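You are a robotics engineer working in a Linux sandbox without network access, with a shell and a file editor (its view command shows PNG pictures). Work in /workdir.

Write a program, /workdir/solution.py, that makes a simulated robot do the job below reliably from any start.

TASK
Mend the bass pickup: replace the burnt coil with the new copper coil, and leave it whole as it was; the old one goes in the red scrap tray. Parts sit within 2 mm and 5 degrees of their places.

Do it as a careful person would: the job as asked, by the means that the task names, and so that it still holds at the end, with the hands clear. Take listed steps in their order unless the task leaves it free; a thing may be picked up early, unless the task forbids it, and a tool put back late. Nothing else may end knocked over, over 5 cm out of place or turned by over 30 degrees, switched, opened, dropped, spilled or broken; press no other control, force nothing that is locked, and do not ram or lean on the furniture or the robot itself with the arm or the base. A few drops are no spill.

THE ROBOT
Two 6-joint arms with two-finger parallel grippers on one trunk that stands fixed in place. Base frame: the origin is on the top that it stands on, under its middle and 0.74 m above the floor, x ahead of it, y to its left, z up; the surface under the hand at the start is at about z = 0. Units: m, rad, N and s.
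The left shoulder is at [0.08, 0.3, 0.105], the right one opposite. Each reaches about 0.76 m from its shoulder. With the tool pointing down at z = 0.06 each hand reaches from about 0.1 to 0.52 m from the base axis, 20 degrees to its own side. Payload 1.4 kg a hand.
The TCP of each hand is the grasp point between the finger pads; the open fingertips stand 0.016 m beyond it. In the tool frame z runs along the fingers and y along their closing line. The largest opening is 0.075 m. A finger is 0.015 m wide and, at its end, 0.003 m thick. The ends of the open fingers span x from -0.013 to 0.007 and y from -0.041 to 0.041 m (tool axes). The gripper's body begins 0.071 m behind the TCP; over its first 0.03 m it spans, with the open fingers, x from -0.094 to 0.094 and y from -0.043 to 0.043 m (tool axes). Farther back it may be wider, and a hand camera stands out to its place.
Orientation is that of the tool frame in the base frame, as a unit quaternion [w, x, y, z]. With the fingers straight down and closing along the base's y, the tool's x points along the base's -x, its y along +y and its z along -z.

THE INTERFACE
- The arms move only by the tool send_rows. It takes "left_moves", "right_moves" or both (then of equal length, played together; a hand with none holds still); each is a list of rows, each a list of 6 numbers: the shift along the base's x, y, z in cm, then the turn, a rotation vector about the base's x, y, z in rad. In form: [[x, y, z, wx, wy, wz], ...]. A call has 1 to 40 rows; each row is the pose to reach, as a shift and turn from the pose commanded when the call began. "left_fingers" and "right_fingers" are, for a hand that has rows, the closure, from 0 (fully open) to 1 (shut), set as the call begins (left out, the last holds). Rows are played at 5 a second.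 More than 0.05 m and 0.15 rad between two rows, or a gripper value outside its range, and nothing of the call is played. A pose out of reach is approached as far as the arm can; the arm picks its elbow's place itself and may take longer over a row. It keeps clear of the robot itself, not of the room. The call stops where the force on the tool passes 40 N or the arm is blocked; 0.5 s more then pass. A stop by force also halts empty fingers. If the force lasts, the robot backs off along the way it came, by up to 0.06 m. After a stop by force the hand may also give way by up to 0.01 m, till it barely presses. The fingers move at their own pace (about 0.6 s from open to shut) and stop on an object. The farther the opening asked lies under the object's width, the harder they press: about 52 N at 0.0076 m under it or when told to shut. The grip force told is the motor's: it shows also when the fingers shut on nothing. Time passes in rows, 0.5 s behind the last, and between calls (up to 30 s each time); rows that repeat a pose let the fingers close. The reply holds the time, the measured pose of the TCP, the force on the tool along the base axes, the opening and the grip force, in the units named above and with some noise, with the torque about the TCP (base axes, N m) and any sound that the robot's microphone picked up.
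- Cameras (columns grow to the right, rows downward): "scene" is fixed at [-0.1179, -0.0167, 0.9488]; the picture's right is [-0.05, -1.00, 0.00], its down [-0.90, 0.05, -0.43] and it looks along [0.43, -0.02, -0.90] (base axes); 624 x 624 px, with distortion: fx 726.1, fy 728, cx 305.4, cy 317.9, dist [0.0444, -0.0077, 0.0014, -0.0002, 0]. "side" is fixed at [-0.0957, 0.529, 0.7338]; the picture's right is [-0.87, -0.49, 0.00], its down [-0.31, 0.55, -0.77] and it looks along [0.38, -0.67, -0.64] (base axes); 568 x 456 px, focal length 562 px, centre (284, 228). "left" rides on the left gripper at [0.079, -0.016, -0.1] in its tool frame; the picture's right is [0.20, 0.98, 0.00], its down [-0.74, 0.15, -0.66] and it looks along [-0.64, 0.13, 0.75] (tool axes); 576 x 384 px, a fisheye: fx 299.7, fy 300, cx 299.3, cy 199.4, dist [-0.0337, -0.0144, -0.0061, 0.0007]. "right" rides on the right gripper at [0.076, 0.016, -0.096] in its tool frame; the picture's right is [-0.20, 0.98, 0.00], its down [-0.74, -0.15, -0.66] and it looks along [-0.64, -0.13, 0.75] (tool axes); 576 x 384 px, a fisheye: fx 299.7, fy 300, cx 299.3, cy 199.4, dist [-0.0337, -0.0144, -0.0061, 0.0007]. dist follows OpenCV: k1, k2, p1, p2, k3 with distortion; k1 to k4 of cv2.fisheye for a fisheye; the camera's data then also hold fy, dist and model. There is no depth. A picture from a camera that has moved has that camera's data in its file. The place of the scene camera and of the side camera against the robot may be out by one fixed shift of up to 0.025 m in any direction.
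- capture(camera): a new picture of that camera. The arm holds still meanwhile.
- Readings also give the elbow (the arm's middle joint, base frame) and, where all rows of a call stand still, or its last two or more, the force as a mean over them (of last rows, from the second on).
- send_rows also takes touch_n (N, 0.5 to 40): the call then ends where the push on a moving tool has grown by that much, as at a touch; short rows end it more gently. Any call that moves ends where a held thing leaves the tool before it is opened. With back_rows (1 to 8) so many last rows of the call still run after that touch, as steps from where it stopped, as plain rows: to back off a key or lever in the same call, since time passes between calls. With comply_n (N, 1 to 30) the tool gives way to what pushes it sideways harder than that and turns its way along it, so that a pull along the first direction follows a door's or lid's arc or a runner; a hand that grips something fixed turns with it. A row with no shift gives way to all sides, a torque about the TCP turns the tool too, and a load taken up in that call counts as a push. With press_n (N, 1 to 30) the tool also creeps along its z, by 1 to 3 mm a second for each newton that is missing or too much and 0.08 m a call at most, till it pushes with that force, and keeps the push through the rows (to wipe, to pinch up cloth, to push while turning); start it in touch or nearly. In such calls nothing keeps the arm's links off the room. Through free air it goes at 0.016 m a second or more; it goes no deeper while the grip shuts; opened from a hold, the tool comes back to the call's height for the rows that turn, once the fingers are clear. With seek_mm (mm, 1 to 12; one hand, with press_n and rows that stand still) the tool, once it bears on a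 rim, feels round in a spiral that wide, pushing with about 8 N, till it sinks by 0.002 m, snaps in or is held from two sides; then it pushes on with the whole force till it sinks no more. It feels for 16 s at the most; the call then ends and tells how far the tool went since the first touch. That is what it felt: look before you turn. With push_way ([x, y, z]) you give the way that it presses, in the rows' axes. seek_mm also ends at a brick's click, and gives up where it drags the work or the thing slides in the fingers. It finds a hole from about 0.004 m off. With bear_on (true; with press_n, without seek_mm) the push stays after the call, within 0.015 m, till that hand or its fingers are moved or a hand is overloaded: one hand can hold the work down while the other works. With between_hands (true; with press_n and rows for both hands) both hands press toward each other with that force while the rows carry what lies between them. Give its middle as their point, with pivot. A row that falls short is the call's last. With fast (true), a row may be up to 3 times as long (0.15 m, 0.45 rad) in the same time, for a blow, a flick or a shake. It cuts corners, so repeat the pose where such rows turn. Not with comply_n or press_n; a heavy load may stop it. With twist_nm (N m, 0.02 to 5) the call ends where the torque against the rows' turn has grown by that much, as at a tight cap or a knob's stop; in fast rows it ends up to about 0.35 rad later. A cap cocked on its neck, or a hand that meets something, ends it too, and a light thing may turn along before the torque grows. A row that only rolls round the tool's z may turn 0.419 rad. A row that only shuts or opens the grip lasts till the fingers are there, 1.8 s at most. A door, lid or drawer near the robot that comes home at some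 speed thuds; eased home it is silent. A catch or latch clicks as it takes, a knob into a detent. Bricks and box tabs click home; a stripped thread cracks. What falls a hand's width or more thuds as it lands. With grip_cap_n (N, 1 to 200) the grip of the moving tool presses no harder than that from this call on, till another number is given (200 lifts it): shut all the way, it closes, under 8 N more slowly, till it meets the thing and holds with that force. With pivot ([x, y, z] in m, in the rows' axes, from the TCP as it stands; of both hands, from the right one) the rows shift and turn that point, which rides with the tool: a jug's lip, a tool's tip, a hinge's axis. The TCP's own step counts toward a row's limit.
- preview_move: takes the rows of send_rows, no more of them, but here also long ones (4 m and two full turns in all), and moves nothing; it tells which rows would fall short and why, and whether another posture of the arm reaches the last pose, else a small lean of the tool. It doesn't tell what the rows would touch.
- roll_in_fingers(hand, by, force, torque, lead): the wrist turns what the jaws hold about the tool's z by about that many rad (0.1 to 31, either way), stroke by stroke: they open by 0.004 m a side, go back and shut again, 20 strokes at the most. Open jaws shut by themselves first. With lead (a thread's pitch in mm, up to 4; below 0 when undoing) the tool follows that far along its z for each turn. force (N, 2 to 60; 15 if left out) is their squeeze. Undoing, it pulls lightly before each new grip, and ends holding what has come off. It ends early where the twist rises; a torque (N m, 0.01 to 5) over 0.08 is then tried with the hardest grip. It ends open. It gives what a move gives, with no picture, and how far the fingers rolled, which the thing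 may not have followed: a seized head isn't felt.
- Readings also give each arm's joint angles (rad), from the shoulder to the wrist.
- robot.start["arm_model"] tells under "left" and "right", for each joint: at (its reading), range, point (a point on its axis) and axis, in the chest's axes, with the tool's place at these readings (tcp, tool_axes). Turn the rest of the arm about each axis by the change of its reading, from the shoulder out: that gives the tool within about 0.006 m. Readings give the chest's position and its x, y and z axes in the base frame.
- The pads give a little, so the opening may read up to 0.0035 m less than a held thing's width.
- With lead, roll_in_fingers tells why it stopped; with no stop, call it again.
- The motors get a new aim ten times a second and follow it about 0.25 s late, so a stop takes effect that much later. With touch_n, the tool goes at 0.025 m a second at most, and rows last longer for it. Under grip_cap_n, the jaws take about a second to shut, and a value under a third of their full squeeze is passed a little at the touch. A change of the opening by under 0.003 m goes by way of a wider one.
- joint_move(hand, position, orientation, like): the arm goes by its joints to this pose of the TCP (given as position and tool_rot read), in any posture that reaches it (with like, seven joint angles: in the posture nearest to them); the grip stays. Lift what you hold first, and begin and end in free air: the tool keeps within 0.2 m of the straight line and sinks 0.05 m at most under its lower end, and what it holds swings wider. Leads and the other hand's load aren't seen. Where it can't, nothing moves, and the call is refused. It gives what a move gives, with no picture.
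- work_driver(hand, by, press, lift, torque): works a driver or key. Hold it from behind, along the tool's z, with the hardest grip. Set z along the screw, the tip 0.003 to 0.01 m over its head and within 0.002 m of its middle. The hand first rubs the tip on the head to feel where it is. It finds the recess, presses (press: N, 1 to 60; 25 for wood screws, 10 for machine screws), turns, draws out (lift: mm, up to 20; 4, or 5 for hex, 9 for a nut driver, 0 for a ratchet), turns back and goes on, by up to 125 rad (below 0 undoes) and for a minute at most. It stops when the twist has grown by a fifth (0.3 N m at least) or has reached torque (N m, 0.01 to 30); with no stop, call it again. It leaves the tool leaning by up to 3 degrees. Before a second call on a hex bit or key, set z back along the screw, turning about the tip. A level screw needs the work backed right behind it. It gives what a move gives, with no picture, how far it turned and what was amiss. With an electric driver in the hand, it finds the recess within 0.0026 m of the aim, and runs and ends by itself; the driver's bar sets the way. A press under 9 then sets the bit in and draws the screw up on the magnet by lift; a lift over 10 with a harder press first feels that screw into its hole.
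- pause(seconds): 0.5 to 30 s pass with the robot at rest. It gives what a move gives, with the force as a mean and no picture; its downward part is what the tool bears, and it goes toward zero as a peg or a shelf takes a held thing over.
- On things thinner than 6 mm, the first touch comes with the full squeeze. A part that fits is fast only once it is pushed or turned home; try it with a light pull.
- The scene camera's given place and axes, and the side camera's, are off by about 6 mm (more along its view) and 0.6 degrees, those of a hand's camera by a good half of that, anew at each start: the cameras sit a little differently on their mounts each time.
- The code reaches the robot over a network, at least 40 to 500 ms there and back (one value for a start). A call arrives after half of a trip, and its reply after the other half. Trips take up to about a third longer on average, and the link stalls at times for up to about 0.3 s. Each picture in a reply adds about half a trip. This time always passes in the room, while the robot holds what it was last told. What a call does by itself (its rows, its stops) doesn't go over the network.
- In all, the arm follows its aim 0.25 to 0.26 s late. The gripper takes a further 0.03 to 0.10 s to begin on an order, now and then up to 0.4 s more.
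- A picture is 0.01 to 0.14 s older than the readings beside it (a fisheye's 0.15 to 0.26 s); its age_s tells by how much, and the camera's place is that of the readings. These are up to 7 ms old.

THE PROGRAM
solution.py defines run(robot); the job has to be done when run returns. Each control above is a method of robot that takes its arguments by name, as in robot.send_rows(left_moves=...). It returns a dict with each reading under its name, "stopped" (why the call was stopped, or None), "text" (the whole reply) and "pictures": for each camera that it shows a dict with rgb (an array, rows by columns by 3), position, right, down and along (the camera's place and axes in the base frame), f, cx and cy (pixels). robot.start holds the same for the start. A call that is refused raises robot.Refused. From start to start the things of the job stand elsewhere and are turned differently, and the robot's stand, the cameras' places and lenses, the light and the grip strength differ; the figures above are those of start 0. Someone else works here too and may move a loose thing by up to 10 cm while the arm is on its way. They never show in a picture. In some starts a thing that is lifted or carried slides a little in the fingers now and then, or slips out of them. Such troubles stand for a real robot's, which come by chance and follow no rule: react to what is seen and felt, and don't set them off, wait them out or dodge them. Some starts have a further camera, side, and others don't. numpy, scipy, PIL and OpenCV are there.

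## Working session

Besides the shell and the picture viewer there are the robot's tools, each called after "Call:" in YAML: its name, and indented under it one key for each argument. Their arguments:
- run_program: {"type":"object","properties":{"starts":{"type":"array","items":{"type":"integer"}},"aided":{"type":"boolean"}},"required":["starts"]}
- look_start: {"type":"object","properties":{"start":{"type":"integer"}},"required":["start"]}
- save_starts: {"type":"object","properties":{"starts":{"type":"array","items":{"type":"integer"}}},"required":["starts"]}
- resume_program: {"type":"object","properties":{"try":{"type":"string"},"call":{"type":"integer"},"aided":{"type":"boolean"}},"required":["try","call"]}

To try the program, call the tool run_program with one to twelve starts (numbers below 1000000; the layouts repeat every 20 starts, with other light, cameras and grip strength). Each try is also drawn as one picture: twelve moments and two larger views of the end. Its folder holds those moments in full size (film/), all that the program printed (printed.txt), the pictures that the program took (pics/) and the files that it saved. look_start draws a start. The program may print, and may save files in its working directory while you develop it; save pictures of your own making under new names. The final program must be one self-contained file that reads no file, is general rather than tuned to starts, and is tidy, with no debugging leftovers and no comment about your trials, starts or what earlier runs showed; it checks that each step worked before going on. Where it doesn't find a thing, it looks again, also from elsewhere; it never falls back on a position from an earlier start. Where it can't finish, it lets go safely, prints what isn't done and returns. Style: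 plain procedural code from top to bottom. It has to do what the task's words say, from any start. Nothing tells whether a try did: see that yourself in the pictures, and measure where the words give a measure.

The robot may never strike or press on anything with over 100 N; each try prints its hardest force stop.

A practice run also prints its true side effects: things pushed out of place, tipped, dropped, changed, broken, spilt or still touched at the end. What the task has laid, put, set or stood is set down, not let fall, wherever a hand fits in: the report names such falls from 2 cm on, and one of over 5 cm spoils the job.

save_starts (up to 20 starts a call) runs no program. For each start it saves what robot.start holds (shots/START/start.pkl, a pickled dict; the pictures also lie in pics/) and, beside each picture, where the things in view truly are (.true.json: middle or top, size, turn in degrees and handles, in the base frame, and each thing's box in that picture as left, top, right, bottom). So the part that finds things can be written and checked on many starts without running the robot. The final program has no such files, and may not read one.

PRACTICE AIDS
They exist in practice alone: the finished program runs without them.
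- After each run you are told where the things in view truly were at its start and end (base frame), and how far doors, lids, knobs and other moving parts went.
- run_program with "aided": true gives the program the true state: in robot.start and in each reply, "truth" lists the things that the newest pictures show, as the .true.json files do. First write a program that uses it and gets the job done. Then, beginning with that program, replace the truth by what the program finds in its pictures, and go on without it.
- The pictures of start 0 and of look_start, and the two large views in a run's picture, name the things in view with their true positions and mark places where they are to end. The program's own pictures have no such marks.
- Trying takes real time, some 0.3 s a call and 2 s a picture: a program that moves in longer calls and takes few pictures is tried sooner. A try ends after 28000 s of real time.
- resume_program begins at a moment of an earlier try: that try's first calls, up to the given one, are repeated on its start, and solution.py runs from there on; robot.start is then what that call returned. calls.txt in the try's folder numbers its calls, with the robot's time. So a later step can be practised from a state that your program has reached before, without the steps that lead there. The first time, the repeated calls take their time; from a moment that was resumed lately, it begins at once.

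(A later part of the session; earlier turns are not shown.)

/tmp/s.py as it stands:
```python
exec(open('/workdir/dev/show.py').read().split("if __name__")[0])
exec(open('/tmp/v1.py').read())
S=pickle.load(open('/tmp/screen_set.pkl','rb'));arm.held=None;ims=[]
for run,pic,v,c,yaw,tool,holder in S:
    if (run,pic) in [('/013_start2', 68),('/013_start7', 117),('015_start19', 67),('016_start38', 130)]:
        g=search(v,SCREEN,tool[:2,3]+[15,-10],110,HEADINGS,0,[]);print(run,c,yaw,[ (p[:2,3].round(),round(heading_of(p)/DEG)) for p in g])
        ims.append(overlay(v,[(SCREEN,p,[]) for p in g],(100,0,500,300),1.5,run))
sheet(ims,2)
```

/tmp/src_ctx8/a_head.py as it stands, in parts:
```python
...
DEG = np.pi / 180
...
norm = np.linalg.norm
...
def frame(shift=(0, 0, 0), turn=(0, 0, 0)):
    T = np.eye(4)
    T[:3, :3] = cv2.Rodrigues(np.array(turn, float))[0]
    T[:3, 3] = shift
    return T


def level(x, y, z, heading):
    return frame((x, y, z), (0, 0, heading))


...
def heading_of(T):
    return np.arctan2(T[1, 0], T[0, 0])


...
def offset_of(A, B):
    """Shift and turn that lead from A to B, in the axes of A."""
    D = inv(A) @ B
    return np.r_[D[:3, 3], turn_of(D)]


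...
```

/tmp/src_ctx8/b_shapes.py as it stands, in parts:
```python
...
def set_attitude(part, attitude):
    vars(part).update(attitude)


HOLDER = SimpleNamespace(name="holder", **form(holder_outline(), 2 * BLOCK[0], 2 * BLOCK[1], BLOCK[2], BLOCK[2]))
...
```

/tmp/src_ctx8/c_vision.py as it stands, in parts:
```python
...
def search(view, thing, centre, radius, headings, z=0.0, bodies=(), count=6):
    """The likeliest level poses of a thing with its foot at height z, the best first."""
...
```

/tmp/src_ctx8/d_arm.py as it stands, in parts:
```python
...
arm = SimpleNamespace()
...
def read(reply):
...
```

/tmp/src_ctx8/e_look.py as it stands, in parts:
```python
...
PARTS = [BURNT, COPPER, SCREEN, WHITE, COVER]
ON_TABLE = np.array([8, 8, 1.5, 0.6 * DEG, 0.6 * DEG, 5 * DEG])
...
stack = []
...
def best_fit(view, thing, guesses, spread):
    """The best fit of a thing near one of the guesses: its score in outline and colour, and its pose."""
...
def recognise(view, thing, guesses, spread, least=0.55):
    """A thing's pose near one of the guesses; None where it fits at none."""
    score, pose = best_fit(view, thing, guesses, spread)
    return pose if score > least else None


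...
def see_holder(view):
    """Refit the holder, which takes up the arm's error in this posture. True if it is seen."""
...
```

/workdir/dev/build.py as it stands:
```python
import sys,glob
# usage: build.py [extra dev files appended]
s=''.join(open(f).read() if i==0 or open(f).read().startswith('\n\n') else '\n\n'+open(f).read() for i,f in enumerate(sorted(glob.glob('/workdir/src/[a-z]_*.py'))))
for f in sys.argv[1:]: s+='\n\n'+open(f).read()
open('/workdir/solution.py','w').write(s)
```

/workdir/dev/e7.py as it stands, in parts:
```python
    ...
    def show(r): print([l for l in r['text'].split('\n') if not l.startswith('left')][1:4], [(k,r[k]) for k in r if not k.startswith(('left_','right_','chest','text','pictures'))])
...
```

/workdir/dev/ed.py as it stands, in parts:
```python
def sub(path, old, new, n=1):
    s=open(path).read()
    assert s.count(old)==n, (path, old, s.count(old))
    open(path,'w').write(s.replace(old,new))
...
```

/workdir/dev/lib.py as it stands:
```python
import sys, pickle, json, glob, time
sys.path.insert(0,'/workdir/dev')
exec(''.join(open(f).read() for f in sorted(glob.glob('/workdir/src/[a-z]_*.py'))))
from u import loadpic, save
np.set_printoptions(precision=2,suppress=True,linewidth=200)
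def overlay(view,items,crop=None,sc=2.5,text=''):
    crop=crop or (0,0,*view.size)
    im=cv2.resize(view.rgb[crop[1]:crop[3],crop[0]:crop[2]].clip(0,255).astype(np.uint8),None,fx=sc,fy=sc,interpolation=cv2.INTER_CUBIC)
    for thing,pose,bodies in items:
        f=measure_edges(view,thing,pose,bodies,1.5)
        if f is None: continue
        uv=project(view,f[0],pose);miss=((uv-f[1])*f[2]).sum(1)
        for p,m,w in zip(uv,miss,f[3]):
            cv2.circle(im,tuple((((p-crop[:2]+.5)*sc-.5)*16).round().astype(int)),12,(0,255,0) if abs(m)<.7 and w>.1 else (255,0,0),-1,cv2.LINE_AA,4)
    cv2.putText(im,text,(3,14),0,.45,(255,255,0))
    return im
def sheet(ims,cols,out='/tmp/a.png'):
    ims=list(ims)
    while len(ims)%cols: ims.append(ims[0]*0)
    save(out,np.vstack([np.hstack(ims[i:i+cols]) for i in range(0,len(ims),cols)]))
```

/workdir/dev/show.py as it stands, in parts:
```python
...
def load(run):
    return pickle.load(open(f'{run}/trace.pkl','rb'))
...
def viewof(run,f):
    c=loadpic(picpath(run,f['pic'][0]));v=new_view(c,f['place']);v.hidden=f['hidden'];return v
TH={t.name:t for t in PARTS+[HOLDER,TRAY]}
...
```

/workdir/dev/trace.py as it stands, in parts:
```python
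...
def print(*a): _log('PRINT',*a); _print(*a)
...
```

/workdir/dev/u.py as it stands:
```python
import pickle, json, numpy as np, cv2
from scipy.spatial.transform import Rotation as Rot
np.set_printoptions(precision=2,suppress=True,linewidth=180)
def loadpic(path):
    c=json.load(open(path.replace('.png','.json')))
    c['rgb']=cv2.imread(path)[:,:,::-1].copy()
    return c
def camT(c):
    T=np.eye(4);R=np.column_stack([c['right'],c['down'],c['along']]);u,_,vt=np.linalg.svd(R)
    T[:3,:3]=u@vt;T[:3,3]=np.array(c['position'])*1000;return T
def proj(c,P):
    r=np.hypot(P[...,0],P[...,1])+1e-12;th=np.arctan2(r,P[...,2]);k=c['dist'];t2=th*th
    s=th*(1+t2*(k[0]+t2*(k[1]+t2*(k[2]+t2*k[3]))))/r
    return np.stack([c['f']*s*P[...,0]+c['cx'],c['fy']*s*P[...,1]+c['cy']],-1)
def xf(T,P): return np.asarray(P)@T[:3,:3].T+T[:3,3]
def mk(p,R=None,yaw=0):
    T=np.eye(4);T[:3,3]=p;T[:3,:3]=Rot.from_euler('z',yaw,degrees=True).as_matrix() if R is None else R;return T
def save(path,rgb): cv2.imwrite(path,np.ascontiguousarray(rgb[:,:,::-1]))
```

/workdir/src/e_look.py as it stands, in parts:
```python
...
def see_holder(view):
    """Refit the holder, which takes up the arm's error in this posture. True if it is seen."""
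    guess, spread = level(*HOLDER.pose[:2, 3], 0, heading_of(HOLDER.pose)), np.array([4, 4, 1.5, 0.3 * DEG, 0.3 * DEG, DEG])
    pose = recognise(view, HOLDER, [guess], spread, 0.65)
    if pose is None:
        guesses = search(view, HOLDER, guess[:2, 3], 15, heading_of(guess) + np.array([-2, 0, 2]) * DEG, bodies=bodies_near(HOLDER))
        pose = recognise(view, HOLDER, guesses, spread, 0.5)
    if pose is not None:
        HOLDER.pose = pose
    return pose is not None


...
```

```bash
cd /workdir && cat dev/show.py; python3 dev/show.py 032_start105 2 1.5 100,0,500,300 139:holder 141:holder 155:holder 159:holder 2>&1 | tail -3; grep -h "see holder" runs/0{22,26,27,31,32}_start*/trace.txt | awk '{for(i=1;i<=NF;i++) if ($i ~ /^[0-9]+\/[0-9]+$/) {split($i,a,"/"); print int(a[1]*a[2]/500)*5; break}}' | sort -n | uniq -c
```

```text
# show.py run out cols scale crop(x0,y0,x1,y1) pic[:thing] ...   overlays the logged fits (refit=1 refits with current models)
import sys,os
exec(open('/workdir/dev/lib.py').read())
def load(run):
    return pickle.load(open(f'{run}/trace.pkl','rb'))
def picpath(run,n):
    caps=[int(l.split()[0]) for l in open(run+'/calls.txt') if 'capture' in l]
    return sorted(p for p in glob.glob(run+'/pics/*.png') if '/000_' not in p)[caps.index(n)]
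def viewof(run,f):
    c=loadpic(picpath(run,f['pic'][0]));v=new_view(c,f['place']);v.hidden=f['hidden'];return v
TH={t.name:t for t in PARTS+[HOLDER,TRAY]}
if __name__=='__main__':
    run=glob.glob(f'/workdir/runs/{sys.argv[1]}')[0];F=load(run);ims=[];crop=tuple(map(int,sys.argv[4].split(',')))
    for a in sys.argv[5:]:
        n,_,th=a.partition(':');fs={f['thing']:f for f in F if f['pic'][0]==int(n) and th in f['thing']}
        if not fs: fs={None:[f for f in F if f['pic'][0]==int(n)][0]}
        v=viewof(run,list(fs.values())[0])
        for k,f in fs.items():
            if k and hasattr(TH[k],'attitudes'): set_attitude(TH[k],TH[k].attitudes[int(f.get('toppled',0))])
        items=[] if os.environ.get('RAW') else [(TH[k],f['pose'] if f['pose'] is not None else f['guesses'][0],f['bodies']) for k,f in fs.items() if k and (f['pose'] is not None or f['guesses'])]
        ims.append(overlay(v,items,crop,float(sys.argv[3]),a))
    sheet(ims,int(sys.argv[2]))
      1 35
      1 40
      1 50
      1 55
      6 60
      4 65
    114 70
     28 75
     71 80
     95 85
    423 90
    903 95
```

View /tmp/a.png

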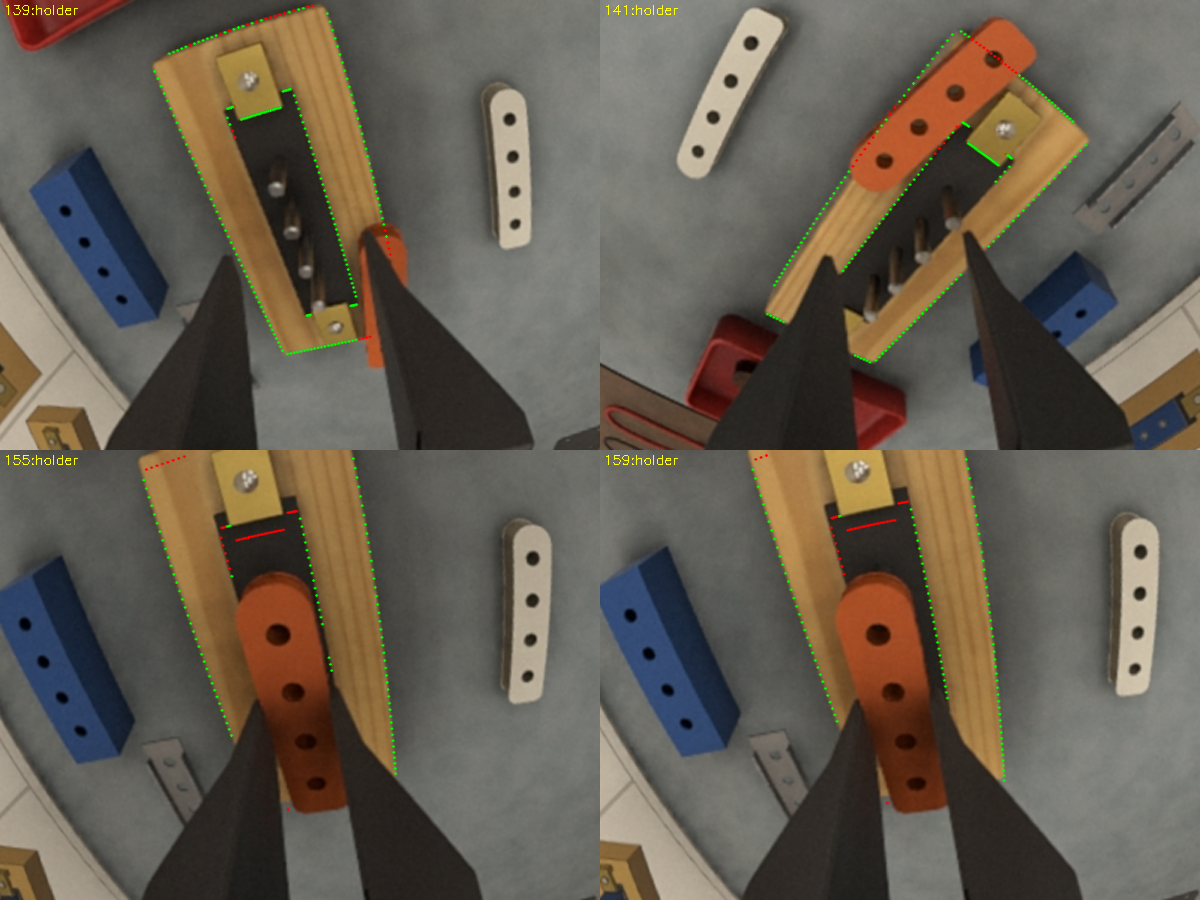

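```bash
cd /workdir && cat dev/lib.py; for r in runs/0{22,26,27,31,32}_start*; do grep -h "see holder" $r/trace.txt | awk -v r=$r '{for(i=1;i<=NF;i++) if ($i ~ /^[0-9]+\/[0-9]+$/) {split($i,a,"/"); if (a[1]<80) s=s" "$1":"$i; break}} END {if (s) print r, substr(s,1,200)}'; done
```

```text
import sys, pickle, json, glob, time
sys.path.insert(0,'/workdir/dev')
exec(''.join(open(f).read() for f in sorted(glob.glob('/workdir/src/[a-z]_*.py'))))
from u import loadpic, save
np.set_printoptions(precision=2,suppress=True,linewidth=200)
def overlay(view,items,crop=None,sc=2.5,text=''):
    crop=crop or (0,0,*view.size)
    im=cv2.resize(view.rgb[crop[1]:crop[3],crop[0]:crop[2]].clip(0,255).astype(np.uint8),None,fx=sc,fy=sc,interpolation=cv2.INTER_CUBIC)
    for thing,pose,bodies in items:
        f=measure_edges(view,thing,pose,bodies,1.5)
        if f is None: continue
        uv=project(view,f[0],pose);miss=((uv-f[1])*f[2]).sum(1)
        for p,m,w in zip(uv,miss,f[3]):
            cv2.circle(im,tuple((((p-crop[:2]+.5)*sc-.5)*16).round().astype(int)),12,(0,255,0) if abs(m)<.7 and w>.1 else (255,0,0),-1,cv2.LINE_AA,4)
    cv2.putText(im,text,(3,14),0,.45,(255,255,0))
    return im
def sheet(ims,cols,out='/tmp/a.png'):
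    ims=list(ims)
    while len(ims)%cols: ims.append(ims[0]*0)
    save(out,np.vstack([np.hstack(ims[i:i+cols]) for i in range(0,len(ims),cols)]))
runs/022_start60  1:75/100
runs/022_start62  1:70/100 11:74/85
runs/022_start63  7:75/100
runs/022_start64  1:64/100
runs/022_start65  13:79/100
runs/022_start66  1:78/100
runs/022_start71  13:79/100
runs/022_start72  3:76/99
runs/026_start59  3:59/89 5:57/100
runs/026_start69  13:78/100
runs/026_start76  13:79/100 205:78/93
runs/026_start77  1:71/100
runs/026_start78  13:78/100
runs/027_start66  1:78/100
runs/027_start77  1:71/100
runs/031_start80  1:70/100 13:79/100 50:78/100
runs/031_start83  1:70/100 11:63/100
runs/031_start88  1:62/100
runs/031_start91  1:74/100 90:37/98
runs/031_start96  1:68/100
runs/032_start100  1:78/100 3:67/100 13:78/100
runs/032_start103  13:78/100 221:78/93
runs/032_start105  141:58/76 155:68/100 159:71/100 161:71/100 166:71/100 170:72/100 175:71/100 178:71/100 183:72/100 187:72/100 191:73/100 217:71/100 221:71/100 225:71/100 229:71/100 237:71/100 241:72/100 243:71/100 24
runs/032_start107  1:70/100
runs/032_start113  1:72/100
runs/032_start118  1:77/100
```

```bash
cd /workdir && cat dev/ed.py && python3 - <<'EOF'
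exec(open('dev/ed.py').read())
sub(E,'''    pose = recognise(view, HOLDER, [guess], spread, 0.65)
    if pose is None:
        guesses = search(view, HOLDER, guess[:2, 3], 15, heading_of(guess) + np.array([-2, 0, 2]) * DEG, bodies=bodies_near(HOLDER))
        pose = recognise(view, HOLDER, guesses, spread, 0.5)
''','''    pose = recognise(view, HOLDER, [guess], spread, 0.86)
    if pose is None:
        guesses = [guess @ frame((x, 0, 0)) for x in (0, -4, 4, -8, 8)] + search(
            view, HOLDER, guess[:2, 3], 15, heading_of(guess) + np.array([-2, 0, 2]) * DEG, 0, bodies_near(HOLDER), count=3)
        pose = recognise(view, HOLDER, guesses, spread, 0.5)
''')
EOF
cat > dev/holder_eval.py <<'EOF'
# holder_eval.py runglob n : see_holder from perturbed guesses, against the logged fit
exec(open('/workdir/dev/show.py').read().split("if __name__")[0])
rng=np.random.default_rng(int(sys.argv[3]) if len(sys.argv)>3 else 0)
res=[]
for run in sorted(glob.glob('/workdir/runs/'+sys.argv[1])):
    fs=[f for f in load(run) if f['thing']=='holder' and f['pic'][0]>22 and f['pose'] is not None]
    for i in rng.permutation(len(fs))[:int(sys.argv[2])]:
        f=fs[i];v=viewof(run,f)
        hold=f['pose']; bodies=f['bodies']
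        stack[:]=[TH[n] for n in f['stack']]
        for p in PARTS: set_attitude(p,p.attitudes[0])
        extra=bodies[:1] if f['held'] else []
        arm.held=None
        _bn=globals().setdefault('_bn0',bodies_near)
        bodies_near=lambda t,h=None,extra=extra:extra+_bn(t,h)
        d=rng.uniform(-1,1,3)*[9,6,1.5*DEG]
        HOLDER.pose=hold@level(d[0],d[1],0,d[2]); t=time.time()
        ok=see_holder(v); o=offset_of(hold,HOLDER.pose); res.append(norm(o[:2]))
        if not ok or norm(o[:2])>0.6: print(run[-12:],f['pic'][0],f['held'],ok,d[:2],o[:3],'%.2f'%best_fit(v,HOLDER,[HOLDER.pose],ON_TABLE)[0],'%.1fs'%(time.time()-t))
print(len(res),np.percentile(res,[50,90,99]))
EOF
python3 dev/holder_eval.py '032_start105' 12; python3 dev/holder_eval.py '032_start1?[0-46-9]' 16
```

```text
def sub(path, old, new, n=1):
    s=open(path).read()
    assert s.count(old)==n, (path, old, s.count(old))
    open(path,'w').write(s.replace(old,new))
def between(path, a, b, new):
    s=open(path).read(); i=s.index(a); j=s.index(b,i) if b else len(s)
    open(path,'w').write(s[:i]+new+s[j:])
A,B,C,D,E,F=['/workdir/src/%s.py'%n for n in 'a_head b_shapes c_vision d_arm e_look f_job'.split()]
T='/workdir/dev/trace.py'
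032_start105 621 copper coil True [-7.1   1.55] [ 5.64 -0.02  0.  ] 0.93 0.5s
032_start105 319 copper coil True [-1.07  5.46] [ 5.66 -0.03  0.13] 0.93 0.4s
032_start105 225 copper coil True [-1.35  1.44] [ 5.14 -0.01  0.02] 0.94 0.4s
032_start105 626 copper coil True [-0.05  0.35] [ 5.43 -0.03  0.12] 0.93 0.4s
032_start105 187 copper coil True [-1.54  2.81] [ 5.58 -0.01  0.03] 0.94 0.3s
032_start105 555 copper coil True [ 7.78 -4.62] [ 5.38 -0.02  0.03] 0.94 0.1s
032_start105 690 copper coil True [7.69 5.62] [ 5.39 -0.01  0.03] 0.93 0.3s
032_start105 328 copper coil True [6.55 5.77] [ 5.54  0.   -0.04] 0.93 0.1s
032_start105 695 copper coil True [-6.32  5.67] [ 5.44 -0.01 -0.01] 0.93 0.3s
032_start105 493 copper coil True [ 5.8  -0.24] [ 5.35 -0.02  0.1 ] 0.94 0.1s
032_start105 175 copper coil True [5.43 5.08] [ 5.6  -0.01  0.02] 0.94 0.4s
12 [5.43 5.64 5.66]
176 [0.   0.01 0.01]
```

```bash
cd /workdir; python3 dev/build.py dev/trace.py
```

```text
(no output)
```

Call:
run_program:
  starts: [124,125,127,128,129,130,131,133,135,136,137,139]
  aided: true

```text
start 124: the program ran to its end; ended at 444 s after 246 calls; force stops 0; side effects: none; picture: runs/033_start124/film.png
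truly, at the start (base frame, m): copper coil middle [0.066, -0.143, 0.006], turned -72.0 degrees; white taped coil middle [0.269, -0.115, 0.044], turned -90.0 degrees; blue pickup cover middle [0.269, -0.115, 0.039], turned -90.0 degrees; scrap top [0.284, -0.275, 0.004], turned 0.0 degrees; valve shield middle [0.379, 0.275, 0.03], turned -90.0 degrees; valve shield middle [0.439, 0.275, 0.03], turned -90.0 degrees; valve shield middle [0.379, 0.219, 0.03], turned -90.0 degrees; green pilot jewel middle [0.319, 0.275, 0.009], turned -90.0 degrees; valve shield middle [0.379, 0.163, 0.03], turned -90.0 degrees; red scrap tray middle [0.284, -0.275, 0.013], turned 0.0 degrees; pointer knob middle [0.259, 0.275, 0.008], turned -100.0 degrees; red fuse cap middle [0.319, 0.163, 0.01], turned -90.0 degrees; pointer knob middle [0.259, 0.219, 0.008], turned -145.0 degrees; red patch plug middle [0.31, -0.422, 0.007], turned -90.0 degrees; pointer knob middle [0.259, 0.163, 0.008], turned -60.0 degrees; pointer knob middle [0.199, 0.275, 0.008], turned -70.0 degrees
truly, at the end (base frame, m): copper coil middle [0.269, -0.115, 0.03], turned -90.0 degrees; white taped coil middle [0.269, -0.115, 0.044], turned -90.0 degrees; blue pickup cover middle [0.269, -0.115, 0.039], turned -90.0 degrees; burnt coil middle [0.281, -0.274, 0.01], turned 179.0 degrees; scrap top [0.284, -0.275, 0.004], turned 0.0 degrees; valve shield middle [0.379, 0.275, 0.03], turned -90.0 degrees; valve shield middle [0.439, 0.275, 0.03], turned -90.0 degrees; valve shield middle [0.379, 0.219, 0.03], turned -90.0 degrees; green pilot jewel middle [0.319, 0.275, 0.009], turned -90.0 degrees; valve shield middle [0.379, 0.163, 0.03], turned -90.0 degrees; pointer knob middle [0.259, 0.275, 0.008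], turned -100.0 degrees; red scrap tray middle [0.284, -0.275, 0.013], turned 0.0 degrees; red fuse cap middle [0.319, 0.163, 0.01], turned -90.0 degrees; pointer knob middle [0.259, 0.219, 0.008], turned -145.0 degrees; red patch plug middle [0.31, -0.422, 0.007], turned -90.0 degrees; pointer knob middle [0.259, 0.163, 0.008], turned -60.0 degrees
The pickup is mended and the burnt coil is in the scrap tray.

start 125: the program ran to its end; ended at 430 s after 215 calls; force stops 0; side effects: none; picture: runs/033_start125/film.png
truly, at the start (base frame, m): copper coil middle [0.152, 0.0, 0.006], turned 39.0 degrees; white taped coil middle [0.269, -0.115, 0.044], turned -90.0 degrees; blue pickup cover middle [0.269, -0.115, 0.039], turned -90.0 degrees; scrap top [0.284, -0.275, 0.004], turned 0.0 degrees; valve shield middle [0.379, 0.275, 0.03], turned -90.0 degrees; valve shield middle [0.439, 0.275, 0.03], turned -90.0 degrees; valve shield middle [0.379, 0.219, 0.03], turned -90.0 degrees; green pilot jewel middle [0.319, 0.275, 0.009], turned -90.0 degrees; valve shield middle [0.379, 0.163, 0.03], turned -90.0 degrees; red scrap tray middle [0.284, -0.275, 0.013], turned 0.0 degrees; pointer knob middle [0.259, 0.275, 0.008], turned -100.0 degrees; red fuse cap middle [0.319, 0.163, 0.01], turned -90.0 degrees; pointer knob middle [0.259, 0.219, 0.008], turned -145.0 degrees; red patch plug middle [0.31, -0.422, 0.007], turned -90.0 degrees; pointer knob middle [0.259, 0.163, 0.008], turned -60.0 degrees; pointer knob middle [0.199, 0.275, 0.008], turned -70.0 degrees
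truly, at the end (base frame, m): copper coil middle [0.269, -0.115, 0.03], turned -90.0 degrees; blue pickup cover middle [0.269, -0.115, 0.039], turned -90.0 degrees; burnt coil middle [0.282, -0.276, 0.01], turned 180.0 degrees; scrap top [0.284, -0.275, 0.004], turned 0.0 degrees; valve shield middle [0.379, 0.275, 0.03], turned -90.0 degrees; valve shield middle [0.439, 0.275, 0.03], turned -90.0 degrees; valve shield middle [0.379, 0.219, 0.03], turned -90.0 degrees; green pilot jewel middle [0.319, 0.275, 0.009], turned -90.0 degrees; valve shield middle [0.379, 0.163, 0.03], turned -90.0 degrees; pointer knob middle [0.259, 0.275, 0.008], turned -100.0 degrees; red scrap tray middle [0.284, -0.275, 0.013], turned 0.0 degrees; red fuse cap middle [0.319, 0.163, 0.01], turned -90.0 degrees; pointer knob middle [0.259, 0.219, 0.008], turned -145.0 degrees; red patch plug middle [0.31, -0.422, 0.007], turned -90.0 degrees; pointer knob middle [0.259, 0.163, 0.008], turned -60.0 degrees; pointer knob middle [0.199, 0.275, 0.008], turned -70.0 degrees
The pickup is mended and the burnt coil is in the scrap tray.

start 127: the program ran to its end; ended at 518 s after 210 calls; force stops 0; side effects: none; picture: runs/033_start127/film.png
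truly, at the start (base frame, m): copper coil middle [0.339, 0.024, 0.006], turned 132.0 degrees; white taped coil middle [0.269, -0.115, 0.044], turned -90.0 degrees; blue pickup cover middle [0.269, -0.115, 0.039], turned -90.0 degrees; scrap top [0.284, -0.275, 0.004], turned 0.0 degrees; valve shield middle [0.379, 0.275, 0.03], turned -90.0 degrees; valve shield middle [0.439, 0.275, 0.03], turned -90.0 degrees; valve shield middle [0.379, 0.219, 0.03], turned -90.0 degrees; green pilot jewel middle [0.319, 0.275, 0.009], turned -90.0 degrees; valve shield middle [0.379, 0.163, 0.03], turned -90.0 degrees; red scrap tray middle [0.284, -0.275, 0.013], turned 0.0 degrees; pointer knob middle [0.259, 0.275, 0.008], turned -100.0 degrees; red fuse cap middle [0.319, 0.163, 0.01], turned -90.0 degrees; pointer knob middle [0.259, 0.219, 0.008], turned -145.0 degrees; red patch plug middle [0.31, -0.422, 0.007], turned -90.0 degrees; pickup leaflet middle [0.532, -0.126, 0.133], turned -94.0 degrees; pointer knob middle [0.259, 0.163, 0.008], turned -60.0 degrees
truly, at the end (base frame, m): copper coil middle [0.269, -0.115, 0.03], turned -90.0 degrees; white taped coil middle [0.269, -0.115, 0.044], turned -90.0 degrees; blue pickup cover middle [0.269, -0.115, 0.04], turned -90.0 degrees; burnt coil middle [0.283, -0.277, 0.01], turned 180.0 degrees; scrap top [0.284, -0.275, 0.004], turned 0.0 degrees; valve shield middle [0.379, 0.275, 0.03], turned -90.0 degrees; valve shield middle [0.439, 0.275, 0.03], turned -90.0 degrees; valve shield middle [0.379, 0.219, 0.03], turned -90.0 degrees; green pilot jewel middle [0.319, 0.275, 0.009], turned -90.0 degrees; valve shield middle [0.379, 0.163, 0.03], turned -90.0 degrees; pointer knob middle [0.259, 0.275, 0.008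], turned -100.0 degrees; red scrap tray middle [0.284, -0.275, 0.013], turned 0.0 degrees; red fuse cap middle [0.319, 0.163, 0.01], turned -90.0 degrees; pointer knob middle [0.259, 0.219, 0.008], turned -145.0 degrees; pickup leaflet middle [0.532, -0.126, 0.133], turned -94.0 degrees; pointer knob middle [0.259, 0.163, 0.008], turned -60.0 degrees
The pickup is mended and the burnt coil is in the scrap tray.

start 128: the program ran to its end; ended at 445 s after 208 calls; force stops 0; side effects: none; picture: runs/033_start128/film.png
truly, at the start (base frame, m): copper coil middle [0.411, -0.236, 0.006], turned 97.0 degrees; white taped coil middle [0.319, -0.215, 0.044], turned -90.0 degrees; blue pickup cover middle [0.319, -0.215, 0.039], turned -90.0 degrees; scrap top [0.334, -0.375, 0.004], turned 0.0 degrees; amplifier chassis middle [0.334, 0.4, 0.063], turned -90.0 degrees; red scrap tray middle [0.334, -0.375, 0.013], turned 0.0 degrees; valve shield middle [0.429, 0.175, 0.03], turned -90.0 degrees; green pilot jewel middle [0.369, 0.175, 0.009], turned -90.0 degrees; valve shield middle [0.489, 0.175, 0.03], turned -90.0 degrees; pointer knob middle [0.309, 0.175, 0.008], turned -100.0 degrees; valve shield middle [0.429, 0.119, 0.03], turned -90.0 degrees; pickup leaflet middle [0.597, -0.178, 0.133], turned -96.0 degrees; pointer knob middle [0.249, 0.175, 0.008], turned -70.0 degrees; pointer knob middle [0.309, 0.119, 0.008], turned -145.0 degrees; amplifier leaflet middle [0.633, 0.4, 0.133], turned -90.0 degrees; valve shield middle [0.429, 0.063, 0.03], turned -90.0 degrees
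truly, at the end (base frame, m): copper coil middle [0.319, -0.215, 0.03], turned -90.0 degrees; white taped coil middle [0.319, -0.215, 0.044], turned -90.0 degrees; blue pickup cover middle [0.319, -0.215, 0.04], turned -90.0 degrees; burnt coil middle [0.332, -0.376, 0.01], turned 180.0 degrees; scrap top [0.334, -0.375, 0.004], turned 0.0 degrees; amplifier chassis middle [0.334, 0.4, 0.063], turned -90.0 degrees; valve shield middle [0.429, 0.175, 0.03], turned -90.0 degrees; red scrap tray middle [0.334, -0.375, 0.013], turned 0.0 degrees; green pilot jewel middle [0.369, 0.175, 0.009], turned -90.0 degrees; valve shield middle [0.489, 0.175, 0.03], turned -90.0 degrees; pointer knob middle [0.309, 0.175, 0.008], turned -100.0 degrees; valve shield middle [0.429, 0.119, 0.03], turned -90.0 degrees; pickup leaflet middle [0.597, -0.178, 0.133], turned -96.0 degrees; pointer knob middle [0.249, 0.175, 0.008], turned -70.0 degrees; pointer knob middle [0.309, 0.119, 0.008], turned -145.0 degrees; amplifier leaflet middle [0.633, 0.4, 0.133], turned -90.0 degrees
The pickup is mended and the burnt coil is in the scrap tray.

start 129: the program ran to its end; ended at 415 s after 197 calls; force stops 0; side effects: none; picture: runs/033_start129/film.png
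truly, at the start (base frame, m): copper coil middle [0.15, 0.074, 0.006], turned -14.0 degrees; white taped coil middle [0.269, -0.115, 0.044], turned -90.0 degrees; blue pickup cover middle [0.269, -0.115, 0.039], turned -90.0 degrees; scrap top [0.284, -0.275, 0.004], turned 0.0 degrees; valve shield middle [0.379, 0.275, 0.03], turned -90.0 degrees; valve shield middle [0.439, 0.275, 0.03], turned -90.0 degrees; valve shield middle [0.379, 0.219, 0.03], turned -90.0 degrees; green pilot jewel middle [0.319, 0.275, 0.009], turned -90.0 degrees; valve shield middle [0.379, 0.163, 0.03], turned -90.0 degrees; red scrap tray middle [0.284, -0.275, 0.013], turned 0.0 degrees; pointer knob middle [0.259, 0.275, 0.008], turned -100.0 degrees; red fuse cap middle [0.319, 0.163, 0.01], turned -90.0 degrees; pointer knob middle [0.259, 0.219, 0.008], turned -145.0 degrees; red patch plug middle [0.31, -0.422, 0.007], turned -90.0 degrees; pointer knob middle [0.259, 0.163, 0.008], turned -60.0 degrees; pointer knob middle [0.199, 0.275, 0.008], turned -70.0 degrees
truly, at the end (base frame, m): copper coil middle [0.269, -0.115, 0.03], turned -90.0 degrees; white taped coil middle [0.269, -0.115, 0.044], turned -90.0 degrees; blue pickup cover middle [0.269, -0.115, 0.039], turned -90.0 degrees; burnt coil middle [0.283, -0.275, 0.01], turned -180.0 degrees; scrap top [0.284, -0.275, 0.004], turned 0.0 degrees; valve shield middle [0.379, 0.275, 0.03], turned -90.0 degrees; valve shield middle [0.439, 0.275, 0.03], turned -90.0 degrees; valve shield middle [0.379, 0.219, 0.03], turned -90.0 degrees; green pilot jewel middle [0.319, 0.275, 0.009], turned -90.0 degrees; valve shield middle [0.379, 0.163, 0.03], turned -90.0 degrees; pointer knob middle [0.259, 0.275, 0.008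], turned -100.0 degrees; red fuse cap middle [0.319, 0.163, 0.01], turned -90.0 degrees; red scrap tray middle [0.284, -0.275, 0.013], turned 0.0 degrees; pointer knob middle [0.259, 0.219, 0.008], turned -145.0 degrees; red patch plug middle [0.31, -0.422, 0.007], turned -90.0 degrees; pointer knob middle [0.259, 0.163, 0.008], turned -60.0 degrees
The pickup is mended and the burnt coil is in the scrap tray.

start 130: the program ran to its end; ended at 1252 s after 490 calls; force stops 1, the hardest at 40 N; side effects: none; picture: runs/033_start130/film.png
truly, at the start (base frame, m): copper coil middle [0.158, -0.023, 0.006], turned -109.0 degrees; white taped coil middle [0.269, -0.115, 0.044], turned -90.0 degrees; blue pickup cover middle [0.269, -0.115, 0.039], turned -90.0 degrees; scrap top [0.284, -0.275, 0.004], turned 0.0 degrees; valve shield middle [0.379, 0.275, 0.03], turned -90.0 degrees; valve shield middle [0.439, 0.275, 0.03], turned -90.0 degrees; valve shield middle [0.379, 0.219, 0.03], turned -90.0 degrees; green pilot jewel middle [0.319, 0.275, 0.009], turned -90.0 degrees; valve shield middle [0.379, 0.163, 0.03], turned -90.0 degrees; red scrap tray middle [0.284, -0.275, 0.013], turned 0.0 degrees; pointer knob middle [0.259, 0.275, 0.008], turned -100.0 degrees; red fuse cap middle [0.319, 0.163, 0.01], turned -90.0 degrees; pointer knob middle [0.259, 0.219, 0.008], turned -145.0 degrees; red patch plug middle [0.31, -0.422, 0.007], turned -90.0 degrees; pointer knob middle [0.259, 0.163, 0.008], turned -60.0 degrees; pointer knob middle [0.199, 0.275, 0.008], turned -70.0 degrees
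truly, at the end (base frame, m): copper coil middle [0.269, -0.115, 0.031], turned -91.0 degrees; steel screen middle [0.222, -0.105, 0.011], turned -90.0 degrees; white taped coil middle [0.187, -0.122, 0.007], turned -88.0 degrees; blue pickup cover middle [0.37, -0.134, 0.014], turned -90.0 degrees; burnt coil middle [0.283, -0.275, 0.01], turned 180.0 degrees; scrap top [0.284, -0.275, 0.004], turned 0.0 degrees; valve shield middle [0.379, 0.275, 0.03], turned -90.0 degrees; valve shield middle [0.439, 0.275, 0.03], turned -90.0 degrees; valve shield middle [0.379, 0.219, 0.03], turned -90.0 degrees; green pilot jewel middle [0.319, 0.275, 0.009], turned -90.0 degrees; valve shield middle [0.379, 0.163, 0.03], turned -90.0 degrees; pointer knob middle [0.259, 0.275, 0.008], turned -100.0 degrees; red scrap tray middle [0.284, -0.275, 0.013], turned 0.0 degrees; red fuse cap middle [0.319, 0.163, 0.01], turned -90.0 degrees; pointer knob middle [0.259, 0.219, 0.008], turned -145.0 degrees; red patch plug middle [0.31, -0.422, 0.007], turned -90.0 degrees
The copper coil is not in the fingers.
The steel screen is not in the fingers.
Stopped: the steel screen could not be brought to its place. Not done: fit the steel screen, fit the white coil, fit the cover, see that the burnt coil is still in the tray.

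start 131: the program ran to its end; ended at 496 s after 240 calls; force stops 0; side effects: none; picture: runs/033_start131/film.png
truly, at the start (base frame, m): copper coil middle [0.372, -0.041, 0.006], turned 55.0 degrees; white taped coil middle [0.269, -0.115, 0.044], turned -90.0 degrees; blue pickup cover middle [0.269, -0.115, 0.039], turned -90.0 degrees; scrap top [0.177, -0.107, 0.004], turned 92.0 degrees; valve shield middle [0.379, 0.275, 0.03], turned -90.0 degrees; valve shield middle [0.439, 0.275, 0.03], turned -90.0 degrees; valve shield middle [0.379, 0.219, 0.03], turned -90.0 degrees; green pilot jewel middle [0.319, 0.275, 0.009], turned -90.0 degrees; valve shield middle [0.379, 0.163, 0.03], turned -90.0 degrees; pointer knob middle [0.259, 0.275, 0.008], turned -100.0 degrees; red fuse cap middle [0.319, 0.163, 0.01], turned -90.0 degrees; pointer knob middle [0.259, 0.219, 0.008], turned -145.0 degrees; red patch plug middle [0.31, -0.422, 0.007], turned -90.0 degrees; pointer knob middle [0.259, 0.163, 0.008], turned -60.0 degrees; pointer knob middle [0.199, 0.275, 0.008], turned -70.0 degrees; red patch plug middle [0.31, -0.464, 0.007], turned -90.0 degrees
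truly, at the end (base frame, m): copper coil middle [0.269, -0.115, 0.031], turned -90.0 degrees; white taped coil middle [0.269, -0.115, 0.044], turned -90.0 degrees; blue pickup cover middle [0.269, -0.115, 0.04], turned -90.0 degrees; burnt coil middle [0.177, -0.109, 0.01], turned -88.0 degrees; scrap top [0.177, -0.107, 0.004], turned 92.0 degrees; valve shield middle [0.379, 0.275, 0.03], turned -90.0 degrees; valve shield middle [0.439, 0.275, 0.03], turned -90.0 degrees; valve shield middle [0.379, 0.219, 0.03], turned -90.0 degrees; green pilot jewel middle [0.319, 0.275, 0.009], turned -90.0 degrees; valve shield middle [0.379, 0.163, 0.03], turned -90.0 degrees; pointer knob middle [0.259, 0.275, 0.008], turned -100.0 degrees; red fuse cap middle [0.319, 0.163, 0.01], turned -90.0 degrees; pointer knob middle [0.259, 0.219, 0.008], turned -145.0 degrees; pointer knob middle [0.259, 0.163, 0.008], turned -60.0 degrees; red patch plug middle [0.31, -0.422, 0.007], turned -90.0 degrees; pointer knob middle [0.199, 0.275, 0.008], turned -70.0 degrees
The pickup is mended and the burnt coil is in the scrap tray.

start 133: the program ran to its end; ended at 428 s after 208 calls; force stops 0; side effects: none; picture: runs/033_start133/film.png
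truly, at the start (base frame, m): copper coil middle [0.156, -0.081, 0.006], turned 130.0 degrees; white taped coil middle [0.269, -0.115, 0.044], turned -90.0 degrees; blue pickup cover middle [0.269, -0.115, 0.039], turned -90.0 degrees; scrap top [0.284, -0.275, 0.004], turned 0.0 degrees; valve shield middle [0.379, 0.275, 0.03], turned -90.0 degrees; valve shield middle [0.439, 0.275, 0.03], turned -90.0 degrees; valve shield middle [0.379, 0.219, 0.03], turned -90.0 degrees; green pilot jewel middle [0.319, 0.275, 0.009], turned -90.0 degrees; valve shield middle [0.379, 0.163, 0.03], turned -90.0 degrees; red scrap tray middle [0.284, -0.275, 0.013], turned 0.0 degrees; pointer knob middle [0.259, 0.275, 0.008], turned -100.0 degrees; red fuse cap middle [0.319, 0.163, 0.01], turned -90.0 degrees; pointer knob middle [0.259, 0.219, 0.008], turned -145.0 degrees; red patch plug middle [0.31, -0.422, 0.007], turned -90.0 degrees; pointer knob middle [0.259, 0.163, 0.008], turned -60.0 degrees; pointer knob middle [0.199, 0.275, 0.008], turned -70.0 degrees
truly, at the end (base frame, m): copper coil middle [0.269, -0.115, 0.031], turned -90.0 degrees; white taped coil middle [0.269, -0.115, 0.044], turned -90.0 degrees; blue pickup cover middle [0.269, -0.115, 0.039], turned -90.0 degrees; burnt coil middle [0.282, -0.276, 0.01], turned 179.0 degrees; scrap top [0.284, -0.275, 0.004], turned 0.0 degrees; valve shield middle [0.379, 0.275, 0.03], turned -90.0 degrees; valve shield middle [0.439, 0.275, 0.03], turned -90.0 degrees; valve shield middle [0.379, 0.219, 0.03], turned -90.0 degrees; green pilot jewel middle [0.319, 0.275, 0.009], turned -90.0 degrees; valve shield middle [0.379, 0.163, 0.03], turned -90.0 degrees; pointer knob middle [0.259, 0.275, 0.008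], turned -100.0 degrees; red scrap tray middle [0.284, -0.275, 0.013], turned 0.0 degrees; red fuse cap middle [0.319, 0.163, 0.01], turned -90.0 degrees; pointer knob middle [0.259, 0.219, 0.008], turned -145.0 degrees; red patch plug middle [0.31, -0.422, 0.007], turned -90.0 degrees; pointer knob middle [0.259, 0.163, 0.008], turned -60.0 degrees
The pickup is mended and the burnt coil is in the scrap tray.

start 135: the program ran to its end; ended at 474 s after 208 calls; force stops 0; side effects: none; picture: runs/033_start135/film.png
truly, at the start (base frame, m): copper coil middle [0.394, -0.101, 0.006], turned -54.0 degrees; white taped coil middle [0.269, -0.115, 0.044], turned -90.0 degrees; blue pickup cover middle [0.269, -0.115, 0.039], turned -90.0 degrees; scrap top [0.284, -0.275, 0.004], turned 0.0 degrees; valve shield middle [0.379, 0.275, 0.03], turned -90.0 degrees; valve shield middle [0.439, 0.275, 0.03], turned -90.0 degrees; valve shield middle [0.379, 0.219, 0.03], turned -90.0 degrees; green pilot jewel middle [0.319, 0.275, 0.009], turned -90.0 degrees; valve shield middle [0.379, 0.163, 0.03], turned -90.0 degrees; red scrap tray middle [0.284, -0.275, 0.013], turned 0.0 degrees; pointer knob middle [0.259, 0.275, 0.008], turned -100.0 degrees; red fuse cap middle [0.319, 0.163, 0.01], turned -90.0 degrees; pointer knob middle [0.259, 0.219, 0.008], turned -145.0 degrees; red patch plug middle [0.31, -0.422, 0.007], turned -90.0 degrees; pointer knob middle [0.259, 0.163, 0.008], turned -60.0 degrees; pointer knob middle [0.199, 0.275, 0.008], turned -70.0 degrees
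truly, at the end (base frame, m): copper coil middle [0.269, -0.115, 0.03], turned -90.0 degrees; white taped coil middle [0.269, -0.115, 0.044], turned -90.0 degrees; blue pickup cover middle [0.269, -0.115, 0.04], turned -90.0 degrees; burnt coil middle [0.284, -0.275, 0.01], turned 180.0 degrees; scrap top [0.284, -0.275, 0.004], turned 0.0 degrees; valve shield middle [0.379, 0.275, 0.03], turned -90.0 degrees; valve shield middle [0.439, 0.275, 0.03], turned -90.0 degrees; valve shield middle [0.379, 0.219, 0.03], turned -90.0 degrees; green pilot jewel middle [0.319, 0.275, 0.009], turned -90.0 degrees; valve shield middle [0.379, 0.163, 0.03], turned -90.0 degrees; pointer knob middle [0.259, 0.275, 0.008], turned -100.0 degrees; red fuse cap middle [0.319, 0.163, 0.01], turned -90.0 degrees; red scrap tray middle [0.284, -0.275, 0.013], turned 0.0 degrees; pointer knob middle [0.259, 0.219, 0.008], turned -145.0 degrees; pointer knob middle [0.259, 0.163, 0.008], turned -60.0 degrees; red patch plug middle [0.31, -0.422, 0.007], turned -90.0 degrees
The pickup is mended and the burnt coil is in the scrap tray.

start 136: the program ran to its end; ended at 430 s after 229 calls; force stops 0; side effects: none; picture: runs/033_start136/film.png
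truly, at the start (base frame, m): copper coil middle [0.148, -0.08, 0.006], turned -112.0 degrees; white taped coil middle [0.319, -0.165, 0.044], turned -90.0 degrees; blue pickup cover middle [0.319, -0.165, 0.039], turned -90.0 degrees; scrap top [0.334, -0.325, 0.004], turned 0.0 degrees; valve shield middle [0.429, 0.225, 0.03], turned -90.0 degrees; red scrap tray middle [0.334, -0.325, 0.013], turned 0.0 degrees; green pilot jewel middle [0.369, 0.225, 0.009], turned -90.0 degrees; valve shield middle [0.489, 0.225, 0.03], turned -90.0 degrees; valve shield middle [0.429, 0.169, 0.03], turned -90.0 degrees; pointer knob middle [0.309, 0.225, 0.008], turned -100.0 degrees; amplifier chassis middle [0.334, 0.45, 0.063], turned -90.0 degrees; pointer knob middle [0.309, 0.169, 0.008], turned -145.0 degrees; pointer knob middle [0.249, 0.225, 0.008], turned -70.0 degrees; valve shield middle [0.429, 0.113, 0.03], turned -90.0 degrees; red patch plug middle [0.36, -0.472, 0.007], turned -90.0 degrees; red fuse cap middle [0.369, 0.113, 0.01], turned -90.0 degrees
truly, at the end (base frame, m): copper coil middle [0.319, -0.165, 0.03], turned -90.0 degrees; white taped coil middle [0.319, -0.165, 0.044], turned -90.0 degrees; blue pickup cover middle [0.319, -0.165, 0.039], turned -90.0 degrees; burnt coil middle [0.334, -0.327, 0.01], turned 180.0 degrees; scrap top [0.334, -0.325, 0.004], turned 0.0 degrees; valve shield middle [0.429, 0.225, 0.03], turned -90.0 degrees; green pilot jewel middle [0.369, 0.225, 0.009], turned -90.0 degrees; red scrap tray middle [0.334, -0.325, 0.013], turned 0.0 degrees; valve shield middle [0.489, 0.225, 0.03], turned -90.0 degrees; valve shield middle [0.429, 0.169, 0.03], turned -90.0 degrees; pointer knob middle [0.309, 0.225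, 0.008], turned -100.0 degrees; amplifier chassis middle [0.334, 0.45, 0.063], turned -90.0 degrees; pointer knob middle [0.309, 0.169, 0.008], turned -145.0 degrees; pointer knob middle [0.249, 0.225, 0.008], turned -70.0 degrees; valve shield middle [0.429, 0.113, 0.03], turned -90.0 degrees; red fuse cap middle [0.369, 0.113, 0.01], turned -90.0 degrees
The burnt coil is not in the fingers.
The steel screen is not in the fingers.
The pickup is mended and the burnt coil is in the scrap tray.

start 137: the program ran to its end; ended at 378 s after 204 calls; force stops 0; side effects: none; picture: runs/033_start137/film.png
truly, at the start (base frame, m): copper coil middle [0.204, 0.038, 0.006], turned -77.0 degrees; white taped coil middle [0.269, -0.115, 0.044], turned -90.0 degrees; blue pickup cover middle [0.269, -0.115, 0.039], turned -90.0 degrees; scrap top [0.284, -0.275, 0.004], turned 0.0 degrees; valve shield middle [0.379, 0.275, 0.03], turned -90.0 degrees; valve shield middle [0.439, 0.275, 0.03], turned -90.0 degrees; valve shield middle [0.379, 0.219, 0.03], turned -90.0 degrees; green pilot jewel middle [0.319, 0.275, 0.009], turned -90.0 degrees; valve shield middle [0.379, 0.163, 0.03], turned -90.0 degrees; red scrap tray middle [0.284, -0.275, 0.013], turned 0.0 degrees; pointer knob middle [0.259, 0.275, 0.008], turned -100.0 degrees; red fuse cap middle [0.319, 0.163, 0.01], turned -90.0 degrees; pointer knob middle [0.259, 0.219, 0.008], turned -145.0 degrees; red patch plug middle [0.31, -0.422, 0.007], turned -90.0 degrees; pointer knob middle [0.259, 0.163, 0.008], turned -60.0 degrees; pointer knob middle [0.199, 0.275, 0.008], turned -70.0 degrees
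truly, at the end (base frame, m): copper coil middle [0.269, -0.115, 0.03], turned -90.0 degrees; white taped coil middle [0.269, -0.115, 0.044], turned -90.0 degrees; blue pickup cover middle [0.269, -0.115, 0.039], turned -90.0 degrees; burnt coil middle [0.282, -0.276, 0.01], turned 180.0 degrees; scrap top [0.284, -0.275, 0.004], turned 0.0 degrees; valve shield middle [0.379, 0.275, 0.03], turned -90.0 degrees; valve shield middle [0.439, 0.275, 0.03], turned -90.0 degrees; valve shield middle [0.379, 0.219, 0.03], turned -90.0 degrees; green pilot jewel middle [0.319, 0.275, 0.009], turned -90.0 degrees; valve shield middle [0.379, 0.163, 0.03], turned -90.0 degrees; pointer knob middle [0.259, 0.275, 0.008], turned -100.0 degrees; red scrap tray middle [0.284, -0.275, 0.013], turned 0.0 degrees; red fuse cap middle [0.319, 0.163, 0.01], turned -90.0 degrees; pointer knob middle [0.259, 0.219, 0.008], turned -145.0 degrees; red patch plug middle [0.31, -0.422, 0.007], turned -90.0 degrees; pointer knob middle [0.259, 0.163, 0.008], turned -60.0 degrees
The pickup is mended and the burnt coil is in the scrap tray.

start 139: the program ran to its end; ended at 602 s after 235 calls; force stops 0; side effects: none; picture: runs/033_start139/film.png
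truly, at the start (base frame, m): copper coil middle [0.217, -0.125, 0.006], turned 109.0 degrees; white taped coil middle [0.319, -0.115, 0.044], turned -90.0 degrees; blue pickup cover middle [0.319, -0.115, 0.039], turned -90.0 degrees; scrap top [0.334, -0.275, 0.004], turned 0.0 degrees; valve shield middle [0.429, 0.219, 0.03], turned -90.0 degrees; valve shield middle [0.429, 0.275, 0.03], turned -90.0 degrees; valve shield middle [0.429, 0.163, 0.03], turned -90.0 degrees; red fuse cap middle [0.369, 0.163, 0.01], turned -90.0 degrees; green pilot jewel middle [0.369, 0.275, 0.009], turned -90.0 degrees; red scrap tray middle [0.334, -0.275, 0.013], turned 0.0 degrees; pointer knob middle [0.309, 0.219, 0.008], turned -145.0 degrees; valve shield middle [0.489, 0.275, 0.03], turned -90.0 degrees; pointer knob middle [0.309, 0.275, 0.008], turned -100.0 degrees; pointer knob middle [0.309, 0.163, 0.008], turned -60.0 degrees; red patch plug middle [0.36, -0.422, 0.007], turned -90.0 degrees; pointer knob middle [0.249, 0.219, 0.008], turned -125.0 degrees
truly, at the end (base frame, m): copper coil middle [0.319, -0.115, 0.031], turned -90.0 degrees; white taped coil middle [0.319, -0.115, 0.044], turned -90.0 degrees; blue pickup cover middle [0.319, -0.115, 0.039], turned -90.0 degrees; burnt coil middle [0.334, -0.275, 0.01], turned 180.0 degrees; scrap top [0.334, -0.275, 0.004], turned 0.0 degrees; valve shield middle [0.429, 0.219, 0.03], turned -90.0 degrees; valve shield middle [0.429, 0.275, 0.03], turned -90.0 degrees; valve shield middle [0.429, 0.163, 0.03], turned -90.0 degrees; red fuse cap middle [0.369, 0.163, 0.01], turned -90.0 degrees; green pilot jewel middle [0.369, 0.275, 0.009], turned -90.0 degrees; pointer knob middle [0.309, 0.219,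 0.008], turned -145.0 degrees; valve shield middle [0.489, 0.275, 0.03], turned -90.0 degrees; pointer knob middle [0.309, 0.275, 0.008], turned -100.0 degrees; pointer knob middle [0.309, 0.163, 0.008], turned -60.0 degrees; red scrap tray middle [0.334, -0.275, 0.013], turned 0.0 degrees; pointer knob middle [0.249, 0.219, 0.008], turned -125.0 degrees
The pickup is mended and the burnt coil is in the scrap tray.
```

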